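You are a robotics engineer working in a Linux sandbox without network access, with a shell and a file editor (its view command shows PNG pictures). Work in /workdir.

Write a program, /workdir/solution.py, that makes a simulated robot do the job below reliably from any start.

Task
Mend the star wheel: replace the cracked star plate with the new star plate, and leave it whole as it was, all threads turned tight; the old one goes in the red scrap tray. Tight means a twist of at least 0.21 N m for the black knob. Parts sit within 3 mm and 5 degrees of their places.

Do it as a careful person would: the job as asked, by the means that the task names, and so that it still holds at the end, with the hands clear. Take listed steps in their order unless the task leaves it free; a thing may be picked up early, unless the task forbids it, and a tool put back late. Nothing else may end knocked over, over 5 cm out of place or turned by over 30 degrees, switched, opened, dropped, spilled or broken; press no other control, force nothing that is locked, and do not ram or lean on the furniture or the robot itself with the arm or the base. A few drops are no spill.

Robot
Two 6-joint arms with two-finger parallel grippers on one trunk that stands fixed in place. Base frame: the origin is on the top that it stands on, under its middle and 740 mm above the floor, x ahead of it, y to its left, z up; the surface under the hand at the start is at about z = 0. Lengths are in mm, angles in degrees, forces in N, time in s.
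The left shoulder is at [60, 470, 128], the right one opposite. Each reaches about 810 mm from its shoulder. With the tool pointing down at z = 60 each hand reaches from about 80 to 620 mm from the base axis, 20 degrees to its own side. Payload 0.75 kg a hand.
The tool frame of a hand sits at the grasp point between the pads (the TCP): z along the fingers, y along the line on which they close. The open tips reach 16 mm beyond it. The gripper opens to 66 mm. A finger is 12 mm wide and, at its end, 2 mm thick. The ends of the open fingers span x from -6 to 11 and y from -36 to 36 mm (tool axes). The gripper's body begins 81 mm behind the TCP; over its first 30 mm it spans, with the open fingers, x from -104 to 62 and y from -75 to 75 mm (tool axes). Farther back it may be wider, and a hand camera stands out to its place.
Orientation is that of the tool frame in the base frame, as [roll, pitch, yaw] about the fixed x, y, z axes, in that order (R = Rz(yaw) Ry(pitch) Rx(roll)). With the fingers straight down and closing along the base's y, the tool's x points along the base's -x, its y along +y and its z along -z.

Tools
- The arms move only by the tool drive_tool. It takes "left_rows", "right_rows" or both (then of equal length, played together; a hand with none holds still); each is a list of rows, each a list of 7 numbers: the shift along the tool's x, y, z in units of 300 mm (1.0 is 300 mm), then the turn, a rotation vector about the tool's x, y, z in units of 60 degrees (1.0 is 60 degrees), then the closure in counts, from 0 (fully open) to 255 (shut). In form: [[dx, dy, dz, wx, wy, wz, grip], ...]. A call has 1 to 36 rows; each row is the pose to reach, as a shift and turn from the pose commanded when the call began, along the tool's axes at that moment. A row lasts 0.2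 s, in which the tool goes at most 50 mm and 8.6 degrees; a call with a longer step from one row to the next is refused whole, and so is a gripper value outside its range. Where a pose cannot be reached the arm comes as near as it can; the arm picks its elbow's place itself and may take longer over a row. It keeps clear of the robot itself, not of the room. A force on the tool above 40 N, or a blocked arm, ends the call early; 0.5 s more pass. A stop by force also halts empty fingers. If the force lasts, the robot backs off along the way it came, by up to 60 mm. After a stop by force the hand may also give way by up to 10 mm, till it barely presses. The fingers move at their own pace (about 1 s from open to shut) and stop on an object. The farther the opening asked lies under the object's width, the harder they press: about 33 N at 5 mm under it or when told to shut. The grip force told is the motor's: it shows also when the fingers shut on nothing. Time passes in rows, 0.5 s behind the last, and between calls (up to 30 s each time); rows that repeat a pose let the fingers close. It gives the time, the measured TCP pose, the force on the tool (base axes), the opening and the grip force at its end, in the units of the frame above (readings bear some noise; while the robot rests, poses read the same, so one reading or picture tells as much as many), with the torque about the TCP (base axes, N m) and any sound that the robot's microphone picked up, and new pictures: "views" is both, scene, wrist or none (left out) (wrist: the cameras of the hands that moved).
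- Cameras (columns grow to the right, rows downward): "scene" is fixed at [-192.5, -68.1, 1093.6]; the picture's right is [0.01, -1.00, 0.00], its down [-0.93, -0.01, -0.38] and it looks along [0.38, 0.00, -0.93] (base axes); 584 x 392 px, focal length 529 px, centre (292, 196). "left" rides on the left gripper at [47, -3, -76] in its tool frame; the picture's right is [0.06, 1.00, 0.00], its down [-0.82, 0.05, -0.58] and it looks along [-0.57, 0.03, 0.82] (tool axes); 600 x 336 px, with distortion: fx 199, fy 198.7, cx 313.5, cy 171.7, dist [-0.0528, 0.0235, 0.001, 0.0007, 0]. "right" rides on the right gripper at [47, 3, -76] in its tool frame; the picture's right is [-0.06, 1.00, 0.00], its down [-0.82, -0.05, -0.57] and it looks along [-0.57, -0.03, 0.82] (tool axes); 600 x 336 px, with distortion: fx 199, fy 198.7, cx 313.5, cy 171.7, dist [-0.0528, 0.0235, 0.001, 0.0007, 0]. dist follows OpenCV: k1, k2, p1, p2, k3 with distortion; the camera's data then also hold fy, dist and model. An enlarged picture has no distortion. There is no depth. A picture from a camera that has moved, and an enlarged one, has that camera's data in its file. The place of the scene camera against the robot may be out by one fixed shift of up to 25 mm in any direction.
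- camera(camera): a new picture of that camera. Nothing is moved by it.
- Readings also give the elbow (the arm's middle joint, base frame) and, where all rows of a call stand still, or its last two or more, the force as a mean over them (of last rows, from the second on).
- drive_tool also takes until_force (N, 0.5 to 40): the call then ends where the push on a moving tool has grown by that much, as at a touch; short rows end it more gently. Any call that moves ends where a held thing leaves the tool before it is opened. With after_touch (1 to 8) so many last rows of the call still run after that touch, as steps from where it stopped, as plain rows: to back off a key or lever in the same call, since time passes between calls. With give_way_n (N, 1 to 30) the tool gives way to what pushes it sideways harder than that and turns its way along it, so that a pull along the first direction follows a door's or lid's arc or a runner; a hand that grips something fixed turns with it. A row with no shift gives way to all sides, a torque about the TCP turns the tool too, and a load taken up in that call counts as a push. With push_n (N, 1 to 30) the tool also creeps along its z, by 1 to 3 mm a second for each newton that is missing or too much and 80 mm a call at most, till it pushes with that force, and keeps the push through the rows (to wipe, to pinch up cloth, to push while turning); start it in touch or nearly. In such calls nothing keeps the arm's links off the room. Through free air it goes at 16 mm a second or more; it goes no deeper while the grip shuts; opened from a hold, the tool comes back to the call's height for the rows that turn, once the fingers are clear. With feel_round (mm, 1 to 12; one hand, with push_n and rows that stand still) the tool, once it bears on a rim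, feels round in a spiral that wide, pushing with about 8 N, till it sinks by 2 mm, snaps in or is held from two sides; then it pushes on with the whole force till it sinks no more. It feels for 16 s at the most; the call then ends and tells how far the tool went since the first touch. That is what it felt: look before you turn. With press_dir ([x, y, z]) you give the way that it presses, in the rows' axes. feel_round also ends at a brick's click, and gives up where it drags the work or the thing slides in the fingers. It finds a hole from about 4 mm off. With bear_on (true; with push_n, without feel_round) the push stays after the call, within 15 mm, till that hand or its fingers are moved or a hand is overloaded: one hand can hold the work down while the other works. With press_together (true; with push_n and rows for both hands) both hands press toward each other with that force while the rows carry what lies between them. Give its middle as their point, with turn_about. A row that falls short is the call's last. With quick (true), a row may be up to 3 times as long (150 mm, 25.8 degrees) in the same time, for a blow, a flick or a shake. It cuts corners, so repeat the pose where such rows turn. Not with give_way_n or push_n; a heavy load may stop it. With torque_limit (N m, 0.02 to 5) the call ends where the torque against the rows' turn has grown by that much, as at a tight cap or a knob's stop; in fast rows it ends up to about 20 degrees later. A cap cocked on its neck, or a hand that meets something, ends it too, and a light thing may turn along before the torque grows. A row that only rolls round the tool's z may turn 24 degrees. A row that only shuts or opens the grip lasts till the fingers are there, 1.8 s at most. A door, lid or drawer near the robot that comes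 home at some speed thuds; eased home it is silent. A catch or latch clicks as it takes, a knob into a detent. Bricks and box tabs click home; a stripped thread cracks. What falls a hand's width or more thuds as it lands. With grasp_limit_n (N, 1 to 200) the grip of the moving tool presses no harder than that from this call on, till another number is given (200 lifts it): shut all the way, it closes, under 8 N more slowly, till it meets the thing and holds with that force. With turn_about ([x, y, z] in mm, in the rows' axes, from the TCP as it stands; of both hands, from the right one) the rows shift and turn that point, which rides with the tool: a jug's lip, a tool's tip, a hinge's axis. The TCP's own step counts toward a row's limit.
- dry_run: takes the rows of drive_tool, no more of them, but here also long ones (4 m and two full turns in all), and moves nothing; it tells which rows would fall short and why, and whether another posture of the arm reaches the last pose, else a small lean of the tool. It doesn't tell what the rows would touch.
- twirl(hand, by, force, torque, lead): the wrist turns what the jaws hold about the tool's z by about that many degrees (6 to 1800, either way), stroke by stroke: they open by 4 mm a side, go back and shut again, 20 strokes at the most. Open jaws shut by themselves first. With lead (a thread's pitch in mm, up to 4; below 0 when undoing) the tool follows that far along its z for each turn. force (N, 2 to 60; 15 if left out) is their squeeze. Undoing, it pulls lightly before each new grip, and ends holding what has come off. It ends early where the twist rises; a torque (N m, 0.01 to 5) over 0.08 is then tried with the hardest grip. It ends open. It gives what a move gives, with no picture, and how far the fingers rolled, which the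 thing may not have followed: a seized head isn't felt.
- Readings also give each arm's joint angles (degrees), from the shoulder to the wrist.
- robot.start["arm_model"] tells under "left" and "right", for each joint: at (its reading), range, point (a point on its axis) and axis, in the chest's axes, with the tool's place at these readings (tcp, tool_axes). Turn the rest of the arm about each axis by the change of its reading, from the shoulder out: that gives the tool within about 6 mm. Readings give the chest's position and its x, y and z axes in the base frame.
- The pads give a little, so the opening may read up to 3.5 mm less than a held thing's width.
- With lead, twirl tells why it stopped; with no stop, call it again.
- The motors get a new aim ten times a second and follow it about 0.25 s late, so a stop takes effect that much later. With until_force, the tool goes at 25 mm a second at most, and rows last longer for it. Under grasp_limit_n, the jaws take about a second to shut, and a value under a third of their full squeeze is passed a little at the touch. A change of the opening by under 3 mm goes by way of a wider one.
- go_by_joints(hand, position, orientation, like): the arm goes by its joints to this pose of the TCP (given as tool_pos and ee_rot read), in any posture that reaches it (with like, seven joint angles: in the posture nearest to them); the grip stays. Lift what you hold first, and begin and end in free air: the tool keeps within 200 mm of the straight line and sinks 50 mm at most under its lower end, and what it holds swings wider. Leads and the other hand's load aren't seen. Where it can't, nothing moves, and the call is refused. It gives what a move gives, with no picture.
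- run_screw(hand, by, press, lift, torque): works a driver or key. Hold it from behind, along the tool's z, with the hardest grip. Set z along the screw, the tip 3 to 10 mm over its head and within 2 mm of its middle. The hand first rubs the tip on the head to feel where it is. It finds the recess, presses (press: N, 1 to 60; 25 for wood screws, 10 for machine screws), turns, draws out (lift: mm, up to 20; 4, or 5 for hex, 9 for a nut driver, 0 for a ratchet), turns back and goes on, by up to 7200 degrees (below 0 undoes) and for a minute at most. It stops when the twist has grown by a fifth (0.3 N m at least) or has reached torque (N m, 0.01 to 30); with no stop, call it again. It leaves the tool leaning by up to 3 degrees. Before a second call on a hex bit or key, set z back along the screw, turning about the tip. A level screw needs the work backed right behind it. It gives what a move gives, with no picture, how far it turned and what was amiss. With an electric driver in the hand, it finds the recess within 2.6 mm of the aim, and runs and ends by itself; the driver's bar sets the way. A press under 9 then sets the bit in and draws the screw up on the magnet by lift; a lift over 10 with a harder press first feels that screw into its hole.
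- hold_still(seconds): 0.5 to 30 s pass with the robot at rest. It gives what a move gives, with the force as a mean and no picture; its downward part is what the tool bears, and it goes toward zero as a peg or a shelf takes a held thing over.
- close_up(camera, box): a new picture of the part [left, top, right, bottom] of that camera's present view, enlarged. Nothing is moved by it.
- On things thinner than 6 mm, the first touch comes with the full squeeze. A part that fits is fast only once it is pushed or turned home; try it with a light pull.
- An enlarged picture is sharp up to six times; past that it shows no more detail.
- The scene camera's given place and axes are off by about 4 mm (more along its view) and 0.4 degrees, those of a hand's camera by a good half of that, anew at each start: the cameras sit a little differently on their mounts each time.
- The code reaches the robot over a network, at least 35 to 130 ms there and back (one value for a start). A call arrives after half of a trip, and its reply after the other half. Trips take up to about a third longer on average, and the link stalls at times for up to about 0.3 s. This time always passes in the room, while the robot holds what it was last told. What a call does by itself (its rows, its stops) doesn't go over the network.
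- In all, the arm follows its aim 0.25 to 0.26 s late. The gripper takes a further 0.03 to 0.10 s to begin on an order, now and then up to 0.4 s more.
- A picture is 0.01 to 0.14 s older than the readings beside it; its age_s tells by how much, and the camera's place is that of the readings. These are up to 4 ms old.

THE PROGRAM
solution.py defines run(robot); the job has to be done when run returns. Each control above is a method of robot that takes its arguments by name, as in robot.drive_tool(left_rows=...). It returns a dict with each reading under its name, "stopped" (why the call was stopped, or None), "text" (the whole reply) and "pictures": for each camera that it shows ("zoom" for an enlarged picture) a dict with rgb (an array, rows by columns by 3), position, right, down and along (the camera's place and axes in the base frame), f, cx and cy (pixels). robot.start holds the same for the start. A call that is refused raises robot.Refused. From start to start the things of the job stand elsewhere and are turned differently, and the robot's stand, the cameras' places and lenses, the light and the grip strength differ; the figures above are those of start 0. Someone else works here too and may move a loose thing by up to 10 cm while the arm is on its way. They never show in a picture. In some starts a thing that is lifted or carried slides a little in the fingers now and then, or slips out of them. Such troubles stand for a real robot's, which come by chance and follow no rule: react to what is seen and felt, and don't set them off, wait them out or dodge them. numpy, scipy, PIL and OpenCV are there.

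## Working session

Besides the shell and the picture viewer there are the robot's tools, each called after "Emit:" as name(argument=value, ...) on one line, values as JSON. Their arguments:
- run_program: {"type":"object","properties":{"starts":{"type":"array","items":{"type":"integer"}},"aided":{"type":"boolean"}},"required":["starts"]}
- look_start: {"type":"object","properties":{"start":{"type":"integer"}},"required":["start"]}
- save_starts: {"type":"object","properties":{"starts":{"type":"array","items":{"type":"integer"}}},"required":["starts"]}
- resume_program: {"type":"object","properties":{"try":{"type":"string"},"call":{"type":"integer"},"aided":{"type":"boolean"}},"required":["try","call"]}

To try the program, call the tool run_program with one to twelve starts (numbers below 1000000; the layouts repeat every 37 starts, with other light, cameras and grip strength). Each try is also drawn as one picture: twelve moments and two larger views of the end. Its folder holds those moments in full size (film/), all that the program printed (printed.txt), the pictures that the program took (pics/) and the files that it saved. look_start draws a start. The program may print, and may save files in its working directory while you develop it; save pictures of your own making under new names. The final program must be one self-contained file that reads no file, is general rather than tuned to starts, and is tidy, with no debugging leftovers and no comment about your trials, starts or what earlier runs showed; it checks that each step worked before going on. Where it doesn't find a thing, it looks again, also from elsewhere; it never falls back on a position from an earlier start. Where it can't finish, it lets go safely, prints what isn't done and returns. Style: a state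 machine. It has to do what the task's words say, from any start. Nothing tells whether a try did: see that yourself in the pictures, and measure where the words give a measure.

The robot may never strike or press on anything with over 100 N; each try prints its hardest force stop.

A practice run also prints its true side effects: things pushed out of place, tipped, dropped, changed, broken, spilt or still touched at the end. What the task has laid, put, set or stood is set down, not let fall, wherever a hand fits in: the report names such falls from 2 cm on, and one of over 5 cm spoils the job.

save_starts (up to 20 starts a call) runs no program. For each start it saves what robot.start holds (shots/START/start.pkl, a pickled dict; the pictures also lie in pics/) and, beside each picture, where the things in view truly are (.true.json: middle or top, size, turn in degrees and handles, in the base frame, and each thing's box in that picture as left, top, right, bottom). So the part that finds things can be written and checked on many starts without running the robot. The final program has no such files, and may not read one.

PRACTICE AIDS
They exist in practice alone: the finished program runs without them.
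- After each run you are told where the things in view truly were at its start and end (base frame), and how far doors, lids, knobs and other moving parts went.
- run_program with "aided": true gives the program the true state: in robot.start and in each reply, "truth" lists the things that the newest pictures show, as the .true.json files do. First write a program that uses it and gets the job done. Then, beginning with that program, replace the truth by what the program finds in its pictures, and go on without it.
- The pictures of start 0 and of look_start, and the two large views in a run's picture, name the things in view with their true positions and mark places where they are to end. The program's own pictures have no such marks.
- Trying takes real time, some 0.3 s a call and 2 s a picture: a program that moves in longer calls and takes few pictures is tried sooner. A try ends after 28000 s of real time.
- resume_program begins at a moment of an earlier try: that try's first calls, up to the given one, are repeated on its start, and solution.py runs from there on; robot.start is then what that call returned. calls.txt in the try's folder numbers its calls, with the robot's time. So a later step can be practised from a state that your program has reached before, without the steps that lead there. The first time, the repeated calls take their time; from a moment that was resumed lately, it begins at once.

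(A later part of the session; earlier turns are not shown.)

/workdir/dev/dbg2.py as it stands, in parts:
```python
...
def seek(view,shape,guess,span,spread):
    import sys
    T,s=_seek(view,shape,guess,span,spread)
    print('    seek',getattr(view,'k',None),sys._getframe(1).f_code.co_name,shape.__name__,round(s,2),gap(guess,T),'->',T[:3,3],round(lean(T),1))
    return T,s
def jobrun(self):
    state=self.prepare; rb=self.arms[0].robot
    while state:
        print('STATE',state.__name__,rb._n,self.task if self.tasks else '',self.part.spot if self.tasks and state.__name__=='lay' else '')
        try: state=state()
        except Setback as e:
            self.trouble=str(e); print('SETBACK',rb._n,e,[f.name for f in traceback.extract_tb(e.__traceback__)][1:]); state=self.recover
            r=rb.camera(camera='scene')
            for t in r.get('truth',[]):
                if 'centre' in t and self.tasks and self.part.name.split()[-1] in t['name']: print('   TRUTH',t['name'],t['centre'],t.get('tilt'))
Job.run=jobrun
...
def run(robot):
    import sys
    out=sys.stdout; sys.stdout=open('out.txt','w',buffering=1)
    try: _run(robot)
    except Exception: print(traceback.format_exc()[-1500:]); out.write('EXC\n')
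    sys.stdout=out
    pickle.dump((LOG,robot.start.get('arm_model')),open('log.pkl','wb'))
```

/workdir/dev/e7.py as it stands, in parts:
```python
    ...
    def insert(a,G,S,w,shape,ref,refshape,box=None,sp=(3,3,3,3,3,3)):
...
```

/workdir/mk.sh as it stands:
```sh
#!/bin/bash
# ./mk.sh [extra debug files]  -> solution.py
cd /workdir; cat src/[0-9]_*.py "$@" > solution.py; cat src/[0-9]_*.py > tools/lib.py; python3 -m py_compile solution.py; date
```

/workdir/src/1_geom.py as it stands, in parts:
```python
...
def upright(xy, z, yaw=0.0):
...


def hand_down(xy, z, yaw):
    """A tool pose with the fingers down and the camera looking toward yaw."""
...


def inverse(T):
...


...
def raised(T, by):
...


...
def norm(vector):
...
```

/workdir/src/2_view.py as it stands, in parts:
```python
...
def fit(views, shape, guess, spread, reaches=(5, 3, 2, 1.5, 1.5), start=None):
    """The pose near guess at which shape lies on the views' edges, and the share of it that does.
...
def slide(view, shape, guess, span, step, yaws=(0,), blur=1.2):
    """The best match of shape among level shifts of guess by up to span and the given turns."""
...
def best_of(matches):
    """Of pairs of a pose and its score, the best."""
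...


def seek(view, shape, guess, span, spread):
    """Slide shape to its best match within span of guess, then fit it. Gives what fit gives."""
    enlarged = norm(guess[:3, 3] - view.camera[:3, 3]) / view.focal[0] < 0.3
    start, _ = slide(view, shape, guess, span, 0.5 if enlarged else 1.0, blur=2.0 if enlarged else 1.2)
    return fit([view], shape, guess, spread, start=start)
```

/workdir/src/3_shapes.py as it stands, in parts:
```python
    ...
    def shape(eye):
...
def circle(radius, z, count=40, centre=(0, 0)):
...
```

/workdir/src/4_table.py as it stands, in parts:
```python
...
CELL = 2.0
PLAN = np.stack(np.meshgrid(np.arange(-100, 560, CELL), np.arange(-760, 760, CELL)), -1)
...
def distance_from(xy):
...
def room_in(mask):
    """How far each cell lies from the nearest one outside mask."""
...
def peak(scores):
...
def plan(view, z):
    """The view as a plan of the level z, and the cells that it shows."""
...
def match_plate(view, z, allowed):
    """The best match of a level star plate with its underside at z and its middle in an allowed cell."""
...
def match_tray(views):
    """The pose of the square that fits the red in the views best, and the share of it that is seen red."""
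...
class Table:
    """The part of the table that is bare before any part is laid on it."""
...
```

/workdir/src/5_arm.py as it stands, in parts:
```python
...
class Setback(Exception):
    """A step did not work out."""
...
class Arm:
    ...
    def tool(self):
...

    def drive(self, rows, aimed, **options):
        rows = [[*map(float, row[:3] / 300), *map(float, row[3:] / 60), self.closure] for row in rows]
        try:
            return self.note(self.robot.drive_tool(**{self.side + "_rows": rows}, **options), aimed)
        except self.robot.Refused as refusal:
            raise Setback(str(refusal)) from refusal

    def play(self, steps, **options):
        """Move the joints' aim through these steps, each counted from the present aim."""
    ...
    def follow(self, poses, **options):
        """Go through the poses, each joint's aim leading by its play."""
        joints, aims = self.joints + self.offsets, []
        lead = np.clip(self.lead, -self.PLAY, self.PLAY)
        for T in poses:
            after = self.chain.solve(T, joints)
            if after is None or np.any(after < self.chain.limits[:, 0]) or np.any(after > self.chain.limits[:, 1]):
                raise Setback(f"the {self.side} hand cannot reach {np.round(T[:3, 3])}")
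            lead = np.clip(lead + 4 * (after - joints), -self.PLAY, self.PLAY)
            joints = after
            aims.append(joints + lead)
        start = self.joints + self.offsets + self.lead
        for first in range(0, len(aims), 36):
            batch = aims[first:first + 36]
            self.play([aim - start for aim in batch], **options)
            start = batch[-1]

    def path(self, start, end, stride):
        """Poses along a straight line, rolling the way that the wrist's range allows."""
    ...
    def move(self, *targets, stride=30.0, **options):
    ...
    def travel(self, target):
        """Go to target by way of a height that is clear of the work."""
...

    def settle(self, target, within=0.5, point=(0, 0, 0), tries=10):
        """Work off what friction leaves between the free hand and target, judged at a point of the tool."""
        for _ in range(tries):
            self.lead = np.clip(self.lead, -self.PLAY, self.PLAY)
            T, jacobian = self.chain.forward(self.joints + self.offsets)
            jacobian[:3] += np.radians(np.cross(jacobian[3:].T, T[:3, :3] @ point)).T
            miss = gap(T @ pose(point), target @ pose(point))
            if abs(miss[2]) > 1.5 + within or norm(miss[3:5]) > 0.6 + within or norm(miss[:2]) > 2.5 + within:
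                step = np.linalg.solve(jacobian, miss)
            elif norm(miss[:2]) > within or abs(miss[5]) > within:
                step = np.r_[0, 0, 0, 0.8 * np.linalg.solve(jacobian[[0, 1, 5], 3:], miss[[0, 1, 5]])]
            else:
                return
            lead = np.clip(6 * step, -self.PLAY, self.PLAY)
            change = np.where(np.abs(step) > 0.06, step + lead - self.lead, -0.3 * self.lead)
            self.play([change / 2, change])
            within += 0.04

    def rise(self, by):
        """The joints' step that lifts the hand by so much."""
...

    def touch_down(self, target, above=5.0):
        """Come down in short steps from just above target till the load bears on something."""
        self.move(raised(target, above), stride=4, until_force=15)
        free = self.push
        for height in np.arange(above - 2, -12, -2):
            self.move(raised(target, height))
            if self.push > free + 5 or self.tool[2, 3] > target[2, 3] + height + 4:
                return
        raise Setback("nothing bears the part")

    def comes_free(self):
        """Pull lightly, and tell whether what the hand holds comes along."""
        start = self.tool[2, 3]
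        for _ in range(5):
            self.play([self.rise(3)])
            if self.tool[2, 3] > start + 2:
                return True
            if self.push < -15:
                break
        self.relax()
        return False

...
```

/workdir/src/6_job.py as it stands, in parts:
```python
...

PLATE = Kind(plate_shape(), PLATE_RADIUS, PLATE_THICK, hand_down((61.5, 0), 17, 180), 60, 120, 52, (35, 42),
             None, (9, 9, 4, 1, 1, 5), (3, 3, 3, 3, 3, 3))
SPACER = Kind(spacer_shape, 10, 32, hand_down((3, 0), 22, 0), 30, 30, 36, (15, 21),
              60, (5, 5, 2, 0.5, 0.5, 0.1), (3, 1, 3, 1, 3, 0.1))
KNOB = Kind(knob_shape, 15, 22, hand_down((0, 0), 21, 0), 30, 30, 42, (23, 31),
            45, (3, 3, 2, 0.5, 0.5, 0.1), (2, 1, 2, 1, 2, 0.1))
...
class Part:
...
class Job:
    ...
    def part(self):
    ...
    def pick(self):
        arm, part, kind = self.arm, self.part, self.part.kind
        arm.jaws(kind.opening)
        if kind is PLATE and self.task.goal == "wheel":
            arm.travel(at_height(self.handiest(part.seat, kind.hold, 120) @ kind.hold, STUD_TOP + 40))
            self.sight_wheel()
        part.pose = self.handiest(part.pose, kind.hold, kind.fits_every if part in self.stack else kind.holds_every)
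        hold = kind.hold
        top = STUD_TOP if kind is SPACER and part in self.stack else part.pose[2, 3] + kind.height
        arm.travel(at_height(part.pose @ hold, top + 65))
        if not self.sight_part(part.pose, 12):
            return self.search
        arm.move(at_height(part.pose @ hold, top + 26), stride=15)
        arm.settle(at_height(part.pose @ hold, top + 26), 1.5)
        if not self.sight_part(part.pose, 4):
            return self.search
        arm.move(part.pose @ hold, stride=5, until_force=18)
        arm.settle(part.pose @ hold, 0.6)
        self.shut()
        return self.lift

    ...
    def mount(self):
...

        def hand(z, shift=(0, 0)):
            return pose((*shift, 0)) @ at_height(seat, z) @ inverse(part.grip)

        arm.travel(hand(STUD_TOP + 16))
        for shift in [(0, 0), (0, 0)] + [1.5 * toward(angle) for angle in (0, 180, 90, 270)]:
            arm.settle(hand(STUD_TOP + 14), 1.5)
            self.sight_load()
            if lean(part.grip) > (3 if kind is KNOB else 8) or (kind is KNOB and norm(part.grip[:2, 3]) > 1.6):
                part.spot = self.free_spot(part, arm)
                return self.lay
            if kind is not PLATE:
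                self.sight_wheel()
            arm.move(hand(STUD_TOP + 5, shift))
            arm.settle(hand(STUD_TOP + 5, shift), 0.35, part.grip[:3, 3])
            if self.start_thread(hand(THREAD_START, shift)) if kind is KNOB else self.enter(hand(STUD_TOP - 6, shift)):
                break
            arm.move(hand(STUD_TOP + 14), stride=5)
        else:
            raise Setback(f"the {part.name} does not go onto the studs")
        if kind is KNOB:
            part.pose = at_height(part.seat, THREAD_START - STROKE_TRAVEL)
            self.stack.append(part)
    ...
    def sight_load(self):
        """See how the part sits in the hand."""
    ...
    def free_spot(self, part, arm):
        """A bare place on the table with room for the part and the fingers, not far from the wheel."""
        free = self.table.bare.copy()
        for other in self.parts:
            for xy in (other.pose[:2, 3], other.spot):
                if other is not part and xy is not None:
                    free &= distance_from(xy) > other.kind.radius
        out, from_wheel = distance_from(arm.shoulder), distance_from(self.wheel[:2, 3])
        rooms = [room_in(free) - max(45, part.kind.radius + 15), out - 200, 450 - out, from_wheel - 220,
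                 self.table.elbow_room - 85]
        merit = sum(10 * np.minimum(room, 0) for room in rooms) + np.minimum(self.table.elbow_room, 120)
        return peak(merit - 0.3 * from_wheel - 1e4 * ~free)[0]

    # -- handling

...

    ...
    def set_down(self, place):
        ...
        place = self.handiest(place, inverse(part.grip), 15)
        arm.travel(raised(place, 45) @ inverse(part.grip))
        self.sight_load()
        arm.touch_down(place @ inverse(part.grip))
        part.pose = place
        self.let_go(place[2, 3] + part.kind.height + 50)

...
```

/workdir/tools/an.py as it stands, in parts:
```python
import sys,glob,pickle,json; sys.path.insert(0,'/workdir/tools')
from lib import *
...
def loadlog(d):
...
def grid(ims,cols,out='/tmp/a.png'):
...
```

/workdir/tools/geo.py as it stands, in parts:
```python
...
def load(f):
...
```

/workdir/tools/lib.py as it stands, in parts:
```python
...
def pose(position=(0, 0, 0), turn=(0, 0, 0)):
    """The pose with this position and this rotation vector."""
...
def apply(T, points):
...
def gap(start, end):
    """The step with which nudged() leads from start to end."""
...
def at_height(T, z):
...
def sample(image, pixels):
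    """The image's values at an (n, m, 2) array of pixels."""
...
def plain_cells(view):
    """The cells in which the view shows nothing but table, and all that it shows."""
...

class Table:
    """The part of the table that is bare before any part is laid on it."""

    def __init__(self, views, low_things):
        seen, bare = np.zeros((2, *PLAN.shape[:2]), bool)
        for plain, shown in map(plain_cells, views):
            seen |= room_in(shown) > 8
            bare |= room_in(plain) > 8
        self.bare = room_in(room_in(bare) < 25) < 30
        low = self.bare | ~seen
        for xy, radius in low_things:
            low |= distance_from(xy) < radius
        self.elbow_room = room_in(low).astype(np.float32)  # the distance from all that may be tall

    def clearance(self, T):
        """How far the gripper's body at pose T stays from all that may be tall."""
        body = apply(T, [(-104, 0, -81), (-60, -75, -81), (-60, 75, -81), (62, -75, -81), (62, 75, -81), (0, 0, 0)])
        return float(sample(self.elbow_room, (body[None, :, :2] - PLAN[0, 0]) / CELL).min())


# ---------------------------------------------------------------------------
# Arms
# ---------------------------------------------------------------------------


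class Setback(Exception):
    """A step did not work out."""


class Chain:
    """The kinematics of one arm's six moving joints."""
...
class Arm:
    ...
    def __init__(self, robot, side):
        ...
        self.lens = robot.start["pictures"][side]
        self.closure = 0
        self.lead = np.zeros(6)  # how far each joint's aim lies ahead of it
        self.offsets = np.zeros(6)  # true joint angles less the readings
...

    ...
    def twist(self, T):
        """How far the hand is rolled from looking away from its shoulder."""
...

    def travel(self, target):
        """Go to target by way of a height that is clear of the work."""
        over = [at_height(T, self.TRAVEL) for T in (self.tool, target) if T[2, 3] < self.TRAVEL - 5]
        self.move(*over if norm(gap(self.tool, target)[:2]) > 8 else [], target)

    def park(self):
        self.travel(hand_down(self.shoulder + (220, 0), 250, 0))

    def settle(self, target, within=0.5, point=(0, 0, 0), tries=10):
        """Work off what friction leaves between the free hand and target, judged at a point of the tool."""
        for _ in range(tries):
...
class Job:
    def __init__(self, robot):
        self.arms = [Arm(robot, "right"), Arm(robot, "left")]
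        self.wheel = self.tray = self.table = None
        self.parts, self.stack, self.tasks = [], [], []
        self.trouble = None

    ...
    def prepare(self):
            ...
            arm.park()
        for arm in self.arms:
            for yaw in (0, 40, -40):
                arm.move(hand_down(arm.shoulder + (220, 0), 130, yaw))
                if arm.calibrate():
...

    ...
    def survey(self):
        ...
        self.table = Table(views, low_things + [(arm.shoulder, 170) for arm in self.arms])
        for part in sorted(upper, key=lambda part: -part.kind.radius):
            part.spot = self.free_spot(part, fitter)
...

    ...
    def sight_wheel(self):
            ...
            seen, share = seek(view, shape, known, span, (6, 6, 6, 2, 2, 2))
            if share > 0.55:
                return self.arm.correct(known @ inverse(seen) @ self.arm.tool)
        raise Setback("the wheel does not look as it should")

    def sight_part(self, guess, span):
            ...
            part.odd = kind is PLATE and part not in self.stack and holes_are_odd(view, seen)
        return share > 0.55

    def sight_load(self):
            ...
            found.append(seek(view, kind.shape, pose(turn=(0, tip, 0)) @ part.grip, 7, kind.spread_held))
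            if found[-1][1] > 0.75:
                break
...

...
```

View /tmp/a.png

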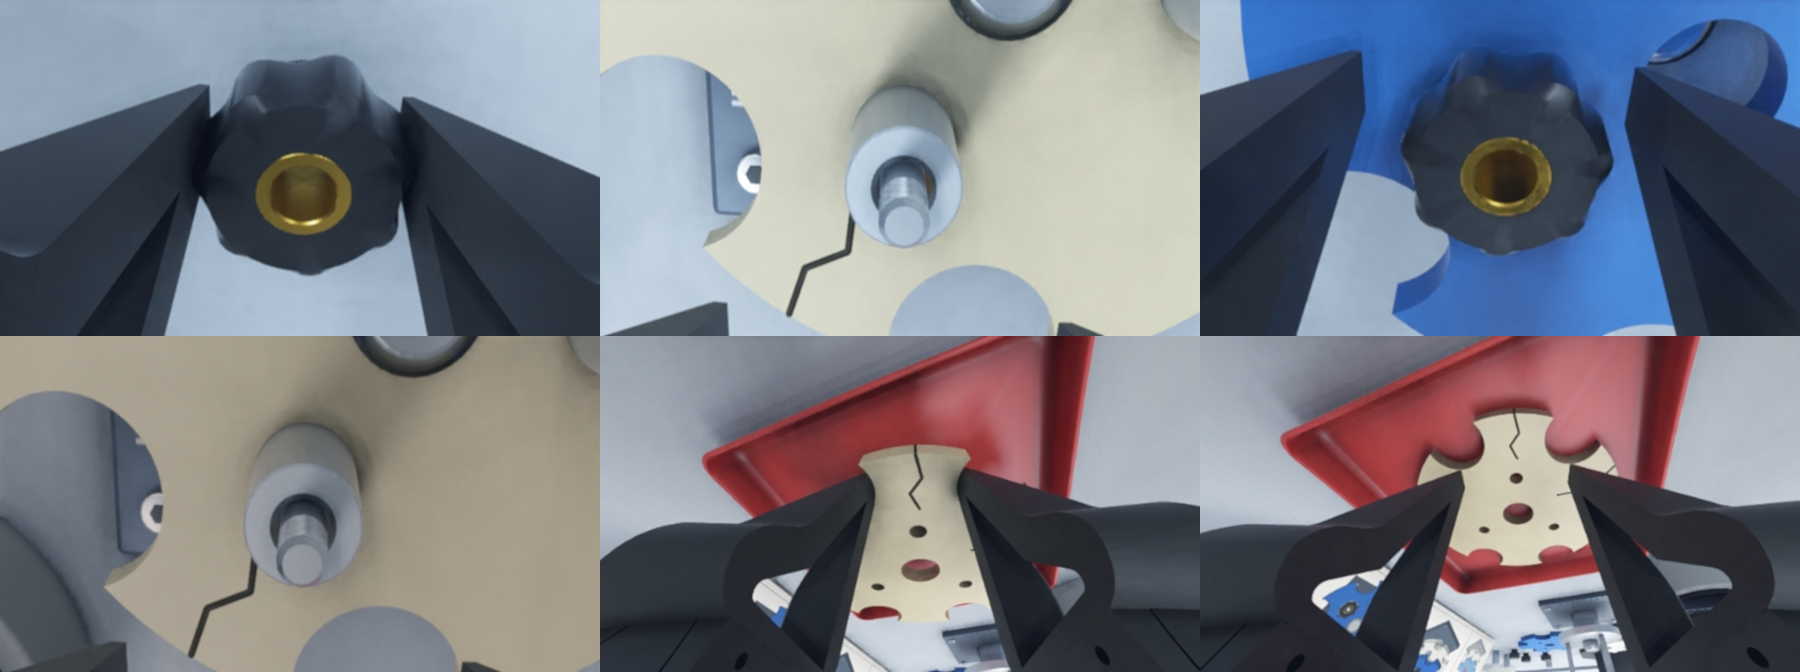

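```bash
cd /workdir; cat > tools/ed.py <<'EOF'
def sub(f,a,b,n=1):
    f='/workdir/'+f; s=open(f).read(); assert s.count(a)>=1,(f,a); assert n==0 or s.count(a)==n,(f,a,s.count(a)); open(f,'w').write(s.replace(a,b))
def between(f,a,b,new):
    f='/workdir/'+f; s=open(f).read(); i=s.index(a); j=s.index(b,i+1) if b else len(s); open(f,'w').write(s[:i]+new+s[j:])
G,V,S,T,A,J=['src/'+n for n in ('1_geom.py','2_view.py','3_shapes.py','4_table.py','5_arm.py','6_job.py')]
EOF
python3 - <<'EOF'
import sys; sys.path.insert(0,'tools')
from ed import *
between(V,'def seek(',None,'''def seek(view, shape, guess, span, spread):
    """Fit shape from guess, and from its best match within span of guess. Gives the better fit."""
    if norm(guess[:3, 3] - view.camera[:3, 3]) / view.focal[0] < 0.3:
        step, blur, reaches = 0.5, 2.0, (8, 5, 3, 2.5, 2.5)
    else:
        step, blur, reaches = 1.0, 1.2, (5, 3, 2, 1.5, 1.5)
    starts = guess, slide(view, shape, guess, span, step, blur=blur)[0]
    return best_of(fit([view], shape, guess, spread, reaches, start) for start in starts)


''')
sub(A,'''        joints, aims = self.joints + self.offsets, []
        lead = np.clip(self.lead, -self.PLAY, self.PLAY)
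''','''        joints, aims, lead = self.joints + self.offsets, [], self.in_play(self.lead)
''')
sub(A,'lead = np.clip(lead + 4 * (after - joints), -self.PLAY, self.PLAY)','lead = self.in_play(lead + 4 * (after - joints))')
sub(A,'''            start = batch[-1]
''','''            start = batch[-1]
        self.lead = self.in_play(self.lead)
''')
sub(A,'''            self.lead = np.clip(self.lead, -self.PLAY, self.PLAY)
            T, jac''','''            T, jac''')
sub(A,'lead = np.clip(6 * step, -self.PLAY, self.PLAY)','lead = self.in_play(6 * step)')
sub(A,'''            within += 0.04
''','''            self.lead = self.in_play(self.lead)
            within, height = within + 0.04, height + 0.05
''')
sub(A,'point=(0, 0, 0), tries=10):','height=2.0, point=(0, 0, 0)):')
sub(A,'for _ in range(tries):','for _ in range(10):')
sub(A,'abs(miss[2]) > 1.5 + within','abs(miss[2]) > height')
sub(A,'''    def drive(self''','''    def in_play(self, lead):
        """The part of a lead that friction accounts for. In free air the rest is only the arm's sag."""
        return np.clip(lead, -self.PLAY, self.PLAY)

    def drive(self''')
between(A,'    def touch_down','    def comes_free','''    def touch_down(self, target, above=6.0):
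        """Come down in short steps from just above target till the load bears on something."""
        self.move(raised(target, above), stride=4, until_force=15)
        free, aimed = self.push, self.tool[2, 3]
        while aimed > target[2, 3] - 12:
            self.play([self.rise(-1.7)])
            aimed -= 1.7
            if self.push > free + 5 or self.tool[2, 3] > aimed + 4:
                return
        raise Setback("nothing bears the part")

''')
sub(J,'0.35, part.grip[:3, 3])','0.35, point=part.grip[:3, 3])')
sub(J,', 1.5)',', 1.5, 3)',0)
sub(J,'''        arm.travel(raised(place, 45) @ inverse(part.grip))
        self.sight_load()
''','''        arm.travel(raised(place, 45) @ inverse(part.grip))
        self.sight_load()
        arm.settle(raised(place, 40) @ inverse(part.grip), 1.0, 8)
''')
sub(J,'hand_down((61.5, 0), 17, 180)','hand_down((61, 0), 18.5, 180)')
sub(J,'''        arm.move(part.pose @ hold, stride=5, until_force=18)
        arm.settle(part.pose @ hold, 0.6)
''','''        tips_near_table = (part.pose @ hold)[2, 3] < 30 and kind is PLATE
        target = raised(part.pose @ hold, 1.0 if tips_near_table else 0.0)
        arm.move(raised(target, 1), stride=5, until_force=18)
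        arm.settle(target, 0.6, 1.0 if kind is PLATE else 1.8)
''')
sub(J,'norm(part.grip[:2, 3]) > 1.6','norm(part.grip[:2, 3]) > 2')
between(J,'        out, from_wheel =','    # -- handling','''        out, radius = distance_from(arm.shoulder), part.kind.radius
        behind_wheel = PLAN[..., 0] - self.wheel[0, 3]
        rooms = [room_in(free) - max(40, radius + 12), out - 185, distance_from(self.wheel[:2, 3]) - 220,
                 self.table.elbow_room - 60, behind_wheel, 200 - behind_wheel]
        merit = sum(10 * np.minimum(room, 0) for room in rooms) + np.minimum(self.table.elbow_room, 110)
        return peak(merit - 0.5 * out - 0.2 * distance_from(self.wheel[:2, 3]) - 1e4 * ~free)[0]

''')
sub('dev/dbg2.py',"    return T,s\n","    SEEKS.append((getattr(view,'k',None),sys._getframe(1).f_code.co_name,shape.__name__,view.camera,guess,span,spread,T,s))\n    return T,s\nSEEKS=[]\n")
sub('dev/dbg2.py',"robot.start.get('arm_model')","SEEKS")
EOF
./mk.sh dev/dbg2.py
cat > tools/spots.py <<'EOF'
import sys; sys.path.insert(0,'/workdir/tools')
from an import *
import types
ims=[]
for d in sys.argv[1:]:
    s=int(d.split('start')[1])%37
    L=loadlog(d); vs=[e['v'] for e in L[10:20]]
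    tr=json.load(open(glob.glob(f'/workdir/shots/{s}/pics/*scene*.true.json')[0])); tr=tr if isinstance(tr,list) else tr['things']
    W=np.array([t for t in tr if t['name']=='blue star plate'][0]['centre'][:2])
    j=Job.__new__(Job); j.wheel=upright(W,0); j.tray,_=match_tray(vs); new,_=best_of(match_plate(v,24,distance_from(W)>130) for v in vs[5:])
    arm=types.SimpleNamespace(shoulder=np.array([60,470]))
    j.table=Table(vs,[(W,150),(new[:2,3],115),(j.tray[:2,3],170),((60,470),170),((60,-470),170)])
    j.parts=[Part('new',PLATE,new,None)]+[Part('',k,j.wheel,None) for k in [PLATE]+[KNOB]*3+[SPACER]*3]
    M=np.zeros(PLAN.shape[:2]+(3,)); best=np.full(PLAN.shape[:2],1e9)
    for v in vs:
        im,seen=plan(v,0); dd=np.where(seen,distance_from(v.camera[:3,3]),1e9); M[dd<best]=im[dd<best]; best=np.minimum(best,dd)
    M[j.table.bare]*=(0.75,1,0.75); M[j.table.elbow_room==0]*=(1,.5,1); M=M.astype(np.uint8)
    for p in j.parts[1:]:
        p.spot=j.free_spot(p,arm); cv2.circle(M,tuple(((p.spot-PLAN[0,0])/CELL).astype(int)),int(p.kind.radius/CELL),(255,0,0),1)
    ims.append(M[:330:-1])
grid(ims,6)
EOF
python3 tools/spots.py 015_start{1,7,10,15,17,20}
```

```text
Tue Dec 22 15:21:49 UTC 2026
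```

View /tmp/a.png

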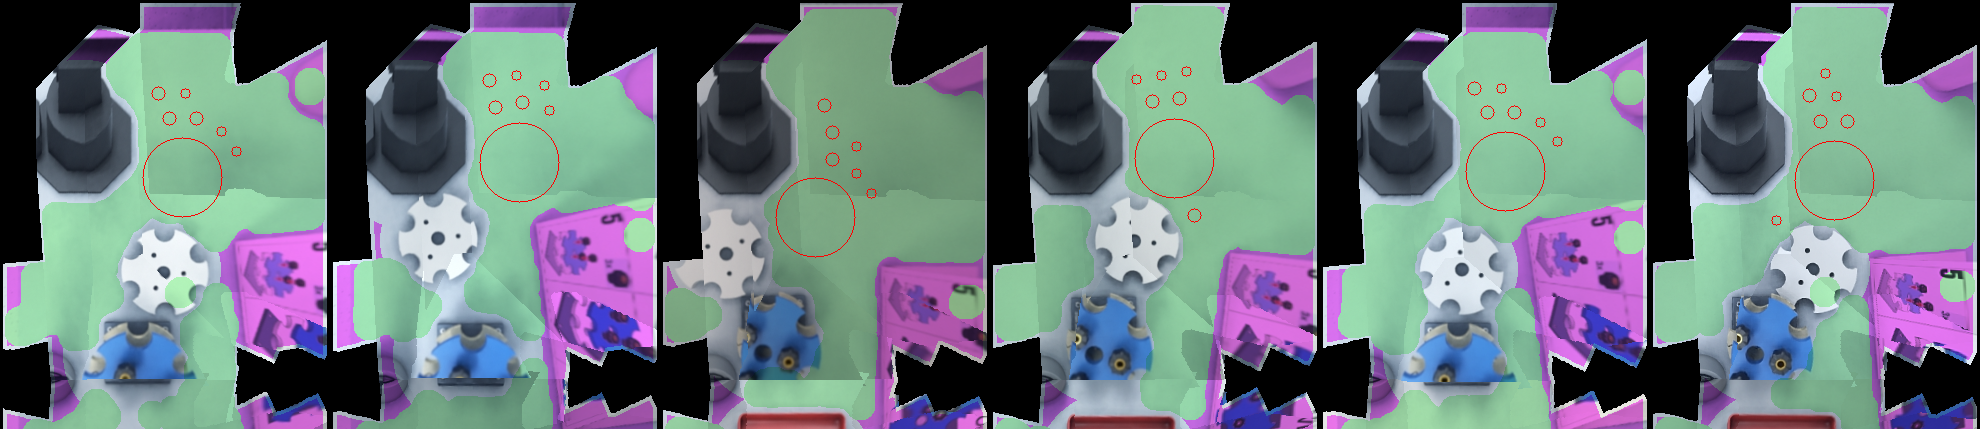

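```bash
cd /workdir; python3 - <<'EOF'
import sys; sys.path.insert(0,'tools')
from ed import *
between(T,'class Table:',None,'''class Table:
    """The part of the table that is bare before any part is laid on it."""

    def __init__(self, views, low_things):
        bare = np.any([room_in(plain_cells(view)[0]) > 8 for view in views], axis=0)
        self.bare = room_in(room_in(bare) < 25) < 30
        low = np.any([self.bare] + [distance_from(xy) < radius for xy, radius in low_things], axis=0)
        self.elbow_room = room_in(low).astype(np.float32)  # the distance from all that may be tall

    def room_at(self, points):
        return sample(self.elbow_room, (points[None, :, :2] - PLAN[0, 0]) / CELL)[0]

    def clearance(self, T):
        """How far the gripper's body at pose T stays from all that may be tall."""
        body = [(-104, 0, -81), (-60, -75, -81), (-60, 75, -81), (62, -75, -81), (62, 75, -81), (0, 0, 0)]
        return float(self.room_at(apply(T, body)).min())

    def detour(self, poses, shoulder):
        """A pose by way of which the hand keeps farther from tall things than on these."""
        start, end = poses[0][:3, 3], poses[-1][:3, 3]

        def cost(via):
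            way = np.vstack([np.linspace(start, via[:3, 3], 15), np.linspace(via[:3, 3], end, 15)])
            cramped = np.maximum(140 - self.room_at(way), 0) + 3 * np.maximum(160 - np.hypot(*(way[:, :2] - shoulder).T), 0)
            return np.linalg.norm(np.diff(way, axis=0), axis=1) @ (1 + (cramped[1:] / 40) ** 2)

        return min((pose((-back, 0, 0)) @ T for T in poses for back in range(0, 121, 30)), key=cost)


''')
between(A,'    def travel','    def park','''    def travel(self, target):
        """Go to target by way of a height that is clear of the work, and around tall things."""
        over = []
        if norm(gap(self.tool, target)[:2]) > 8 or abs(self.twist(target) - self.twist(self.tool)) > 10:
            over = [at_height(T, max(T[2, 3], self.TRAVEL)) for T in (self.tool, target)]
            if self.table and norm(gap(*over)[:2]) > 150:
                over.insert(1, self.table.detour(self.path(*over, 30), self.shoulder))
        self.move(*over, target)

''')
sub(A,'        self.closure = 0\n','        self.table = None\n        self.closure = 0\n')
sub(J,'''        for part in sorted(upper''','''        for arm in self.arms:
            arm.table = self.table
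        for part in sorted(upper''')
sub(J,'behind_wheel, 200 - behind_wheel','behind_wheel - 40, 200 - behind_wheel')
sub(J,'''        if share > 0.55:
            part.pose = seen''','''        if share > 0.5:
            part.pose = seen''')
sub(J,'return share > 0.55','return share > 0.5')
sub(J,'if found[-1][1] > 0.75','if found[-1][1] > 0.7')
sub('dev/dbg2.py',"self.part.name.split()[-1] in t['name']","self.part.name.split()[0] in t['name']")
EOF
./mk.sh dev/dbg2.py
```

```text
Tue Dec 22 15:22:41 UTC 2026
```

Emit:
run_program(starts=[0,2,3,4,6,8,9,11,12,15,17,19], aided=true)

```text
start 0: the program ran to its end; ended at 745 s after 515 calls; force stops 0; side effects: none; picture: runs/017_start0/film.png
truly, at the start (base frame, mm): new star plate middle [247.0, 314.0, 29.0], turned -41.0 degrees; blue star plate middle [175.0, 50.0, 97.0], turned -90.0 degrees; black knob middle [211.0, 50.0, 113.0], turned -90.0 degrees; black knob middle [157.0, 81.0, 113.0], turned -90.0 degrees; black knob middle [157.0, 19.0, 113.0], turned -90.0 degrees; cracked star plate middle [175.0, 50.0, 55.0], turned -90.0 degrees; red scrap tray top [205.0, -240.0, 4.0], turned -180.0 degrees; plate stand middle [247.0, 314.0, 12.0], turned -61.0 degrees; star wheel leaflet middle [495.0, 7.0, 133.0], turned -91.0 degrees; masking tape middle [535.0, -450.0, 13.0], turned -90.0 degrees; red scrap tray middle [205.0, -240.0, 14.0], turned -90.0 degrees
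truly, at the end (base frame, mm): new star plate middle [175.0, 51.0, 55.0], turned 150.0 degrees; blue star plate middle [269.0, 488.0, 5.0], turned -105.0 degrees; spacer middle [211.0, 50.0, 76.0], turned 50.0 degrees; spacer middle [434.0, 373.0, 16.0], turned 0.0 degrees; spacer middle [332.0, 203.0, 16.0], turned -45.0 degrees; black knob middle [353.0, 407.0, 11.0], turned -146.0 degrees; cracked star plate middle [210.0, -239.0, 9.0], turned -90.0 degrees; red scrap tray top [205.0, -240.0, 4.0], turned -180.0 degrees; plate stand middle [247.0, 314.0, 12.0], turned -61.0 degrees; red scrap tray middle [205.0, -240.0, 14.0], turned -90.0 degrees; masking tape middle [535.0, -450.0, 13.0], turned -90.0 degrees; star wheel leaflet middle [495.0, 7.0, 133.0], turned -91.0 degrees

start 2: the program ran to its end; ended at 1205 s after 908 calls; force stops 0; side effects: none; picture: runs/017_start2/film.png
truly, at the start (base frame, mm): new star plate middle [141.0, 220.0, 29.0], turned -88.0 degrees; blue star plate middle [175.0, 50.0, 97.0], turned -90.0 degrees; black knob middle [211.0, 50.0, 113.0], turned -90.0 degrees; black knob middle [157.0, 81.0, 113.0], turned -90.0 degrees; black knob middle [157.0, 19.0, 113.0], turned -90.0 degrees; cracked star plate middle [175.0, 50.0, 55.0], turned -90.0 degrees; red scrap tray top [205.0, -240.0, 4.0], turned 180.0 degrees; star wheel leaflet middle [454.0, -41.0, 133.0], turned -86.0 degrees; plate stand middle [141.0, 220.0, 12.0], turned -108.0 degrees; red scrap tray middle [205.0, -240.0, 14.0], turned -90.0 degrees; paper towel roll middle [535.0, 580.0, 115.0], turned -90.0 degrees
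truly, at the end (base frame, mm): new star plate middle [176.0, 49.0, 55.0], turned -90.0 degrees; blue star plate middle [176.0, 50.0, 97.0], turned -90.0 degrees; black knob middle [211.0, 50.0, 113.0], turned 15.0 degrees; black knob middle [157.0, 81.0, 113.0], turned -8.0 degrees; black knob middle [157.0, 19.0, 113.0], turned -5.0 degrees; cracked star plate middle [203.0, -236.0, 9.0], turned -89.0 degrees; red scrap tray top [205.0, -240.0, 4.0], turned 180.0 degrees; masking tape middle [535.0, -450.0, 13.0], turned -90.0 degrees; red scrap tray middle [205.0, -240.0, 14.0], turned -90.0 degrees; plate stand middle [141.0, 220.0, 12.0], turned -108.0 degrees

start 3: the program ran to its end; ended at 1310 s after 923 calls; force stops 0; side effects: none; picture: runs/017_start3/film.png
truly, at the start (base frame, mm): new star plate middle [236.0, 200.0, 29.0], turned -107.0 degrees; blue star plate middle [175.0, 50.0, 97.0], turned -90.0 degrees; black knob middle [211.0, 50.0, 113.0], turned -90.0 degrees; black knob middle [157.0, 81.0, 113.0], turned -90.0 degrees; black knob middle [157.0, 19.0, 113.0], turned -90.0 degrees; cracked star plate middle [175.0, 50.0, 55.0], turned -90.0 degrees; red scrap tray top [205.0, -240.0, 4.0], turned 180.0 degrees; star wheel leaflet middle [498.0, 137.0, 133.0], turned -93.0 degrees; plate stand middle [236.0, 200.0, 12.0], turned -127.0 degrees; red scrap tray middle [205.0, -240.0, 14.0], turned -90.0 degrees
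truly, at the end (base frame, mm): new star plate middle [175.0, 50.0, 55.0], turned -90.0 degrees; blue star plate middle [175.0, 50.0, 97.0], turned -90.0 degrees; black knob middle [211.0, 50.0, 113.0], turned 3.0 degrees; black knob middle [157.0, 81.0, 113.0], turned -9.0 degrees; black knob middle [157.0, 19.0, 113.0], turned -15.0 degrees; cracked star plate middle [209.0, -241.0, 9.0], turned -90.0 degrees; red scrap tray top [205.0, -240.0, 4.0], turned 180.0 degrees; red scrap tray middle [205.0, -240.0, 14.0], turned -90.0 degrees; masking tape middle [535.0, -450.0, 13.0], turned -90.0 degrees; plate stand middle [236.0, 200.0, 12.0], turned -127.0 degrees; star wheel leaflet middle [498.0, 137.0, 133.0], turned -93.0 degrees

start 4: the program ran to its end; ended at 648 s after 459 calls; force stops 0; side effects: none; picture: runs/017_start4/film.png
truly, at the start (base frame, mm): new star plate middle [205.0, 241.0, 29.0], turned -47.0 degrees; blue star plate middle [175.0, 50.0, 97.0], turned -90.0 degrees; black knob middle [211.0, 50.0, 113.0], turned -90.0 degrees; black knob middle [157.0, 81.0, 113.0], turned -90.0 degrees; black knob middle [157.0, 19.0, 113.0], turned -90.0 degrees; cracked star plate middle [175.0, 50.0, 55.0], turned -90.0 degrees; red scrap tray top [205.0, -240.0, 4.0], turned 180.0 degrees; star wheel leaflet middle [481.0, -47.0, 133.0], turned -91.0 degrees; plate stand middle [205.0, 241.0, 12.0], turned -67.0 degrees; red scrap tray middle [205.0, -240.0, 14.0], turned -90.0 degrees
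truly, at the end (base frame, mm): new star plate middle [205.0, 241.0, 29.0], turned -47.0 degrees; blue star plate middle [266.0, 412.0, 5.0], turned -120.0 degrees; spacer middle [365.0, 340.0, 16.0], turned -56.0 degrees; spacer middle [291.0, 531.0, 16.0], turned 15.0 degrees; spacer middle [337.0, 252.0, 16.0], turned -29.0 degrees; black knob middle [237.0, 529.0, 11.0], turned -131.0 degrees; black knob middle [215.0, 580.0, 11.0], turned -57.0 degrees; black knob middle [320.0, 304.0, 11.0], turned -146.0 degrees; cracked star plate middle [175.0, 50.0, 55.0], turned -90.0 degrees; red scrap tray top [205.0, -240.0, 4.0], turned 180.0 degrees; red scrap tray middle [205.0, -240.0, 14.0], turned -90.0 degrees; paper towel roll middle [535.0, 580.0, 115.0], turned -90.0 degrees; plate stand middle [205.0, 241.0, 12.0], turned -67.0 degrees; star wheel leaflet middle [481.0, -47.0, 133.0], turned -91.0 degrees

start 6: the program ran to its end; ended at 1267 s after 915 calls; force stops 0; side effects: none; picture: runs/017_start6/film.png
truly, at the start (base frame, mm): new star plate middle [254.0, 282.0, 29.0], turned -94.0 degrees; blue star plate middle [175.0, 50.0, 97.0], turned -90.0 degrees; black knob middle [211.0, 50.0, 113.0], turned -90.0 degrees; black knob middle [157.0, 81.0, 113.0], turned -90.0 degrees; black knob middle [157.0, 19.0, 113.0], turned -90.0 degrees; cracked star plate middle [175.0, 50.0, 55.0], turned -90.0 degrees; red scrap tray top [205.0, -240.0, 4.0], turned 180.0 degrees; star wheel leaflet middle [446.0, -50.0, 133.0], turned -94.0 degrees; plate stand middle [254.0, 282.0, 12.0], turned -114.0 degrees; red scrap tray middle [205.0, -240.0, 14.0], turned -90.0 degrees
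truly, at the end (base frame, mm): new star plate middle [176.0, 50.0, 55.0], turned -90.0 degrees; blue star plate middle [175.0, 50.0, 97.0], turned -90.0 degrees; black knob middle [211.0, 50.0, 113.0], turned -28.0 degrees; black knob middle [157.0, 81.0, 113.0], turned -4.0 degrees; black knob middle [157.0, 19.0, 113.0], turned -132.0 degrees; cracked star plate middle [207.0, -237.0, 9.0], turned -90.0 degrees; red scrap tray top [205.0, -240.0, 4.0], turned 180.0 degrees; plate stand middle [254.0, 282.0, 12.0], turned -114.0 degrees; red scrap tray middle [205.0, -240.0, 14.0], turned -90.0 degrees; masking tape middle [535.0, -450.0, 13.0], turned -90.0 degrees

start 8: the program ran to its end; ended at 1276 s after 916 calls; force stops 0; side effects: none; picture: runs/017_start8/film.png
truly, at the start (base frame, mm): new star plate middle [225.0, 303.0, 29.0], turned -49.0 degrees; blue star plate middle [175.0, 50.0, 97.0], turned -90.0 degrees; black knob middle [211.0, 50.0, 113.0], turned -90.0 degrees; black knob middle [157.0, 81.0, 113.0], turned -90.0 degrees; black knob middle [157.0, 19.0, 113.0], turned -90.0 degrees; cracked star plate middle [175.0, 50.0, 55.0], turned -90.0 degrees; red scrap tray top [205.0, -240.0, 4.0], turned 180.0 degrees; star wheel leaflet middle [469.0, 102.0, 133.0], turned -87.0 degrees; plate stand middle [225.0, 303.0, 12.0], turned -69.0 degrees; red scrap tray middle [205.0, -240.0, 14.0], turned -90.0 degrees
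truly, at the end (base frame, mm): new star plate middle [175.0, 49.0, 55.0], turned 150.0 degrees; blue star plate middle [175.0, 50.0, 97.0], turned -90.0 degrees; black knob middle [211.0, 50.0, 113.0], turned 64.0 degrees; black knob middle [157.0, 81.0, 113.0], turned 1.0 degrees; black knob middle [157.0, 19.0, 113.0], turned 5.0 degrees; cracked star plate middle [206.0, -242.0, 9.0], turned -89.0 degrees; red scrap tray top [205.0, -240.0, 4.0], turned 180.0 degrees; plate stand middle [225.0, 303.0, 12.0], turned -69.0 degrees; paper towel roll middle [535.0, 580.0, 115.0], turned -90.0 degrees; red scrap tray middle [205.0, -240.0, 14.0], turned -90.0 degrees; masking tape middle [535.0, -450.0, 13.0], turned -90.0 degrees

start 9: the program ran to its end; ended at 1249 s after 899 calls; force stops 0; side effects: none; picture: runs/017_start9/film.png
truly, at the start (base frame, mm): new star plate middle [190.0, 224.0, 29.0], turned -42.0 degrees; blue star plate middle [175.0, 50.0, 97.0], turned -90.0 degrees; black knob middle [211.0, 50.0, 113.0], turned -90.0 degrees; black knob middle [157.0, 81.0, 113.0], turned -90.0 degrees; black knob middle [157.0, 19.0, 113.0], turned -90.0 degrees; cracked star plate middle [175.0, 50.0, 55.0], turned -90.0 degrees; red scrap tray top [205.0, -240.0, 4.0], turned 180.0 degrees; star wheel leaflet middle [469.0, -1.0, 133.0], turned -99.0 degrees; plate stand middle [190.0, 224.0, 12.0], turned -62.0 degrees; red scrap tray middle [205.0, -240.0, 14.0], turned -90.0 degrees
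truly, at the end (base frame, mm): new star plate middle [175.0, 49.0, 55.0], turned -90.0 degrees; blue star plate middle [176.0, 49.0, 97.0], turned -90.0 degrees; black knob middle [211.0, 50.0, 113.0], turned 7.0 degrees; black knob middle [157.0, 81.0, 113.0], turned -10.0 degrees; black knob middle [157.0, 19.0, 113.0], turned -6.0 degrees; cracked star plate middle [208.0, -239.0, 9.0], turned -90.0 degrees; red scrap tray top [205.0, -240.0, 4.0], turned 180.0 degrees; paper towel roll middle [535.0, 580.0, 115.0], turned -90.0 degrees; red scrap tray middle [205.0, -240.0, 14.0], turned -90.0 degrees; masking tape middle [535.0, -450.0, 13.0], turned -90.0 degrees; plate stand middle [190.0, 224.0, 12.0], turned -62.0 degrees

start 11: the program ran to its end; ended at 1233 s after 887 calls; force stops 0; side effects: none; picture: runs/017_start11/film.png
truly, at the start (base frame, mm): new star plate middle [121.0, 266.0, 29.0], turned -50.0 degrees; blue star plate middle [175.0, 50.0, 97.0], turned -90.0 degrees; black knob middle [211.0, 50.0, 113.0], turned -90.0 degrees; black knob middle [157.0, 81.0, 113.0], turned -90.0 degrees; black knob middle [157.0, 19.0, 113.0], turned -90.0 degrees; cracked star plate middle [175.0, 50.0, 55.0], turned -90.0 degrees; red scrap tray top [205.0, -240.0, 4.0], turned 180.0 degrees; star wheel leaflet middle [434.0, -8.0, 133.0], turned -93.0 degrees; plate stand middle [121.0, 266.0, 12.0], turned -70.0 degrees; red scrap tray middle [205.0, -240.0, 14.0], turned -90.0 degrees
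truly, at the end (base frame, mm): new star plate middle [176.0, 50.0, 55.0], turned 30.0 degrees; blue star plate middle [175.0, 50.0, 97.0], turned -91.0 degrees; black knob middle [211.0, 50.0, 113.0], turned 15.0 degrees; black knob middle [157.0, 81.0, 113.0], turned -68.0 degrees; black knob middle [157.0, 19.0, 113.0], turned -8.0 degrees; cracked star plate middle [205.0, -234.0, 9.0], turned -90.0 degrees; red scrap tray top [205.0, -240.0, 4.0], turned 180.0 degrees; masking tape middle [535.0, -450.0, 13.0], turned -90.0 degrees; red scrap tray middle [205.0, -240.0, 14.0], turned -90.0 degrees; plate stand middle [121.0, 266.0, 12.0], turned -70.0 degrees

start 12: the program ran to its end; ended at 237 s after 149 calls; force stops 0; side effects: none; picture: runs/017_start12/film.png
truly, at the start (base frame, mm): new star plate middle [231.0, 347.0, 29.0], turned -42.0 degrees; blue star plate middle [175.0, 50.0, 97.0], turned -90.0 degrees; black knob middle [211.0, 50.0, 113.0], turned -90.0 degrees; black knob middle [157.0, 81.0, 113.0], turned -90.0 degrees; black knob middle [157.0, 19.0, 113.0], turned -90.0 degrees; cracked star plate middle [175.0, 50.0, 55.0], turned -90.0 degrees; red scrap tray top [205.0, -240.0, 4.0], turned 180.0 degrees; star wheel leaflet middle [485.0, 161.0, 133.0], turned -84.0 degrees; plate stand middle [231.0, 347.0, 12.0], turned -62.0 degrees; red scrap tray middle [205.0, -240.0, 14.0], turned -90.0 degrees; paper towel roll middle [535.0, 580.0, 115.0], turned -90.0 degrees
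truly, at the end (base frame, mm): new star plate middle [231.0, 347.0, 29.0], turned -42.0 degrees; blue star plate middle [175.0, 50.0, 97.0], turned -90.0 degrees; black knob middle [211.0, 50.0, 113.0], turned -90.0 degrees; black knob middle [157.0, 81.0, 113.0], turned -90.0 degrees; cracked star plate middle [175.0, 50.0, 55.0], turned -90.0 degrees; red scrap tray top [205.0, -240.0, 4.0], turned 180.0 degrees; plate stand middle [231.0, 347.0, 12.0], turned -62.0 degrees; red scrap tray middle [205.0, -240.0, 14.0], turned -90.0 degrees; masking tape middle [535.0, -450.0, 13.0], turned -90.0 degrees; star wheel leaflet middle [485.0, 161.0, 133.0], turned -84.0 degrees

start 15: the program ran to its end; ended at 1186 s after 885 calls; force stops 0; side effects: none; picture: runs/017_start15/film.png
truly, at the start (base frame, mm): new star plate middle [189.0, 272.0, 29.0], turned -96.0 degrees; blue star plate middle [125.0, 100.0, 97.0], turned -90.0 degrees; black knob middle [161.0, 100.0, 113.0], turned -90.0 degrees; black knob middle [107.0, 131.0, 113.0], turned -90.0 degrees; black knob middle [107.0, 69.0, 113.0], turned -90.0 degrees; cracked star plate middle [125.0, 100.0, 55.0], turned -90.0 degrees; red scrap tray top [155.0, -190.0, 4.0], turned -180.0 degrees; plate stand middle [189.0, 272.0, 12.0], turned -116.0 degrees; masking tape middle [485.0, -400.0, 13.0], turned -90.0 degrees; paper towel roll middle [485.0, 630.0, 115.0], turned -90.0 degrees; star wheel leaflet middle [447.0, 29.0, 133.0], turned -97.0 degrees; parts bin middle [445.0, -770.0, 63.0], turned -90.0 degrees; red scrap tray middle [155.0, -190.0, 14.0], turned -90.0 degrees
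truly, at the end (base frame, mm): new star plate middle [125.0, 99.0, 55.0], turned 150.0 degrees; blue star plate middle [126.0, 101.0, 97.0], turned -90.0 degrees; black knob middle [161.0, 100.0, 113.0], turned 6.0 degrees; black knob middle [107.0, 131.0, 113.0], turned -74.0 degrees; black knob middle [107.0, 69.0, 113.0], turned -19.0 degrees; cracked star plate middle [158.0, -189.0, 9.0], turned -75.0 degrees; red scrap tray top [155.0, -190.0, 4.0], turned 180.0 degrees; paper towel roll middle [485.0, 630.0, 115.0], turned -90.0 degrees; plate stand middle [189.0, 272.0, 12.0], turned -116.0 degrees; masking tape middle [485.0, -400.0, 13.0], turned -90.0 degrees; red scrap tray middle [155.0, -190.0, 14.0], turned -90.0 degrees; parts bin middle [445.0, -770.0, 63.0], turned -90.0 degrees

start 17: the program ran to its end; ended at 1271 s after 942 calls; force stops 0; side effects: none; picture: runs/017_start17/film.png
truly, at the start (base frame, mm): new star plate middle [181.0, 219.0, 29.0], turned -106.0 degrees; blue star plate middle [175.0, 50.0, 97.0], turned -90.0 degrees; black knob middle [211.0, 50.0, 113.0], turned -90.0 degrees; black knob middle [157.0, 81.0, 113.0], turned -90.0 degrees; black knob middle [157.0, 19.0, 113.0], turned -90.0 degrees; cracked star plate middle [175.0, 50.0, 55.0], turned -90.0 degrees; red scrap tray top [205.0, -240.0, 4.0], turned 180.0 degrees; star wheel leaflet middle [438.0, 113.0, 133.0], turned -81.0 degrees; plate stand middle [181.0, 219.0, 12.0], turned -126.0 degrees; red scrap tray middle [205.0, -240.0, 14.0], turned -90.0 degrees
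truly, at the end (base frame, mm): new star plate middle [176.0, 49.0, 55.0], turned -90.0 degrees; blue star plate middle [176.0, 50.0, 97.0], turned -90.0 degrees; black knob middle [211.0, 50.0, 113.0], turned 2.0 degrees; black knob middle [157.0, 81.0, 113.0], turned 5.0 degrees; black knob middle [157.0, 19.0, 113.0], turned -1.0 degrees; cracked star plate middle [205.0, -238.0, 9.0], turned -90.0 degrees; red scrap tray top [205.0, -240.0, 4.0], turned 180.0 degrees; paper towel roll middle [535.0, 580.0, 115.0], turned -90.0 degrees; masking tape middle [535.0, -450.0, 13.0], turned -90.0 degrees; red scrap tray middle [205.0, -240.0, 14.0], turned -90.0 degrees; plate stand middle [181.0, 219.0, 12.0], turned -126.0 degrees; star wheel leaflet middle [438.0, 113.0, 133.0], turned -81.0 degrees

start 19: the program ran to its end; ended at 1234 s after 881 calls; force stops 0; side effects: none; picture: runs/017_start19/film.png
truly, at the start (base frame, mm): new star plate middle [226.0, 247.0, 29.0], turned -73.0 degrees; blue star plate middle [175.0, 100.0, 97.0], turned -90.0 degrees; black knob middle [211.0, 100.0, 113.0], turned -90.0 degrees; black knob middle [157.0, 131.0, 113.0], turned -90.0 degrees; black knob middle [157.0, 69.0, 113.0], turned -90.0 degrees; cracked star plate middle [175.0, 100.0, 55.0], turned -90.0 degrees; red scrap tray top [205.0, -190.0, 4.0], turned -180.0 degrees; plate stand middle [226.0, 247.0, 12.0], turned -93.0 degrees; star wheel leaflet middle [481.0, 204.0, 133.0], turned -97.0 degrees; masking tape middle [535.0, -400.0, 13.0], turned -90.0 degrees; paper towel roll middle [535.0, 630.0, 115.0], turned -90.0 degrees; red scrap tray middle [205.0, -190.0, 14.0], turned -90.0 degrees
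truly, at the end (base frame, mm): new star plate middle [176.0, 101.0, 55.0], turned -90.0 degrees; blue star plate middle [175.0, 100.0, 97.0], turned -90.0 degrees; black knob middle [211.0, 100.0, 113.0], turned 3.0 degrees; black knob middle [157.0, 131.0, 113.0], turned -7.0 degrees; black knob middle [157.0, 69.0, 113.0], turned -69.0 degrees; cracked star plate middle [204.0, -185.0, 9.0], turned -90.0 degrees; red scrap tray top [205.0, -190.0, 4.0], turned -180.0 degrees; paper towel roll middle [535.0, 630.0, 115.0], turned -90.0 degrees; plate stand middle [226.0, 247.0, 12.0], turned -93.0 degrees; masking tape middle [535.0, -400.0, 13.0], turned -90.0 degrees; star wheel leaflet middle [481.0, 204.0, 133.0], turned -97.0 degrees; red scrap tray middle [205.0, -190.0, 14.0], turned -90.0 degrees; parts bin middle [495.0, -770.0, 63.0], turned -90.0 degrees
```

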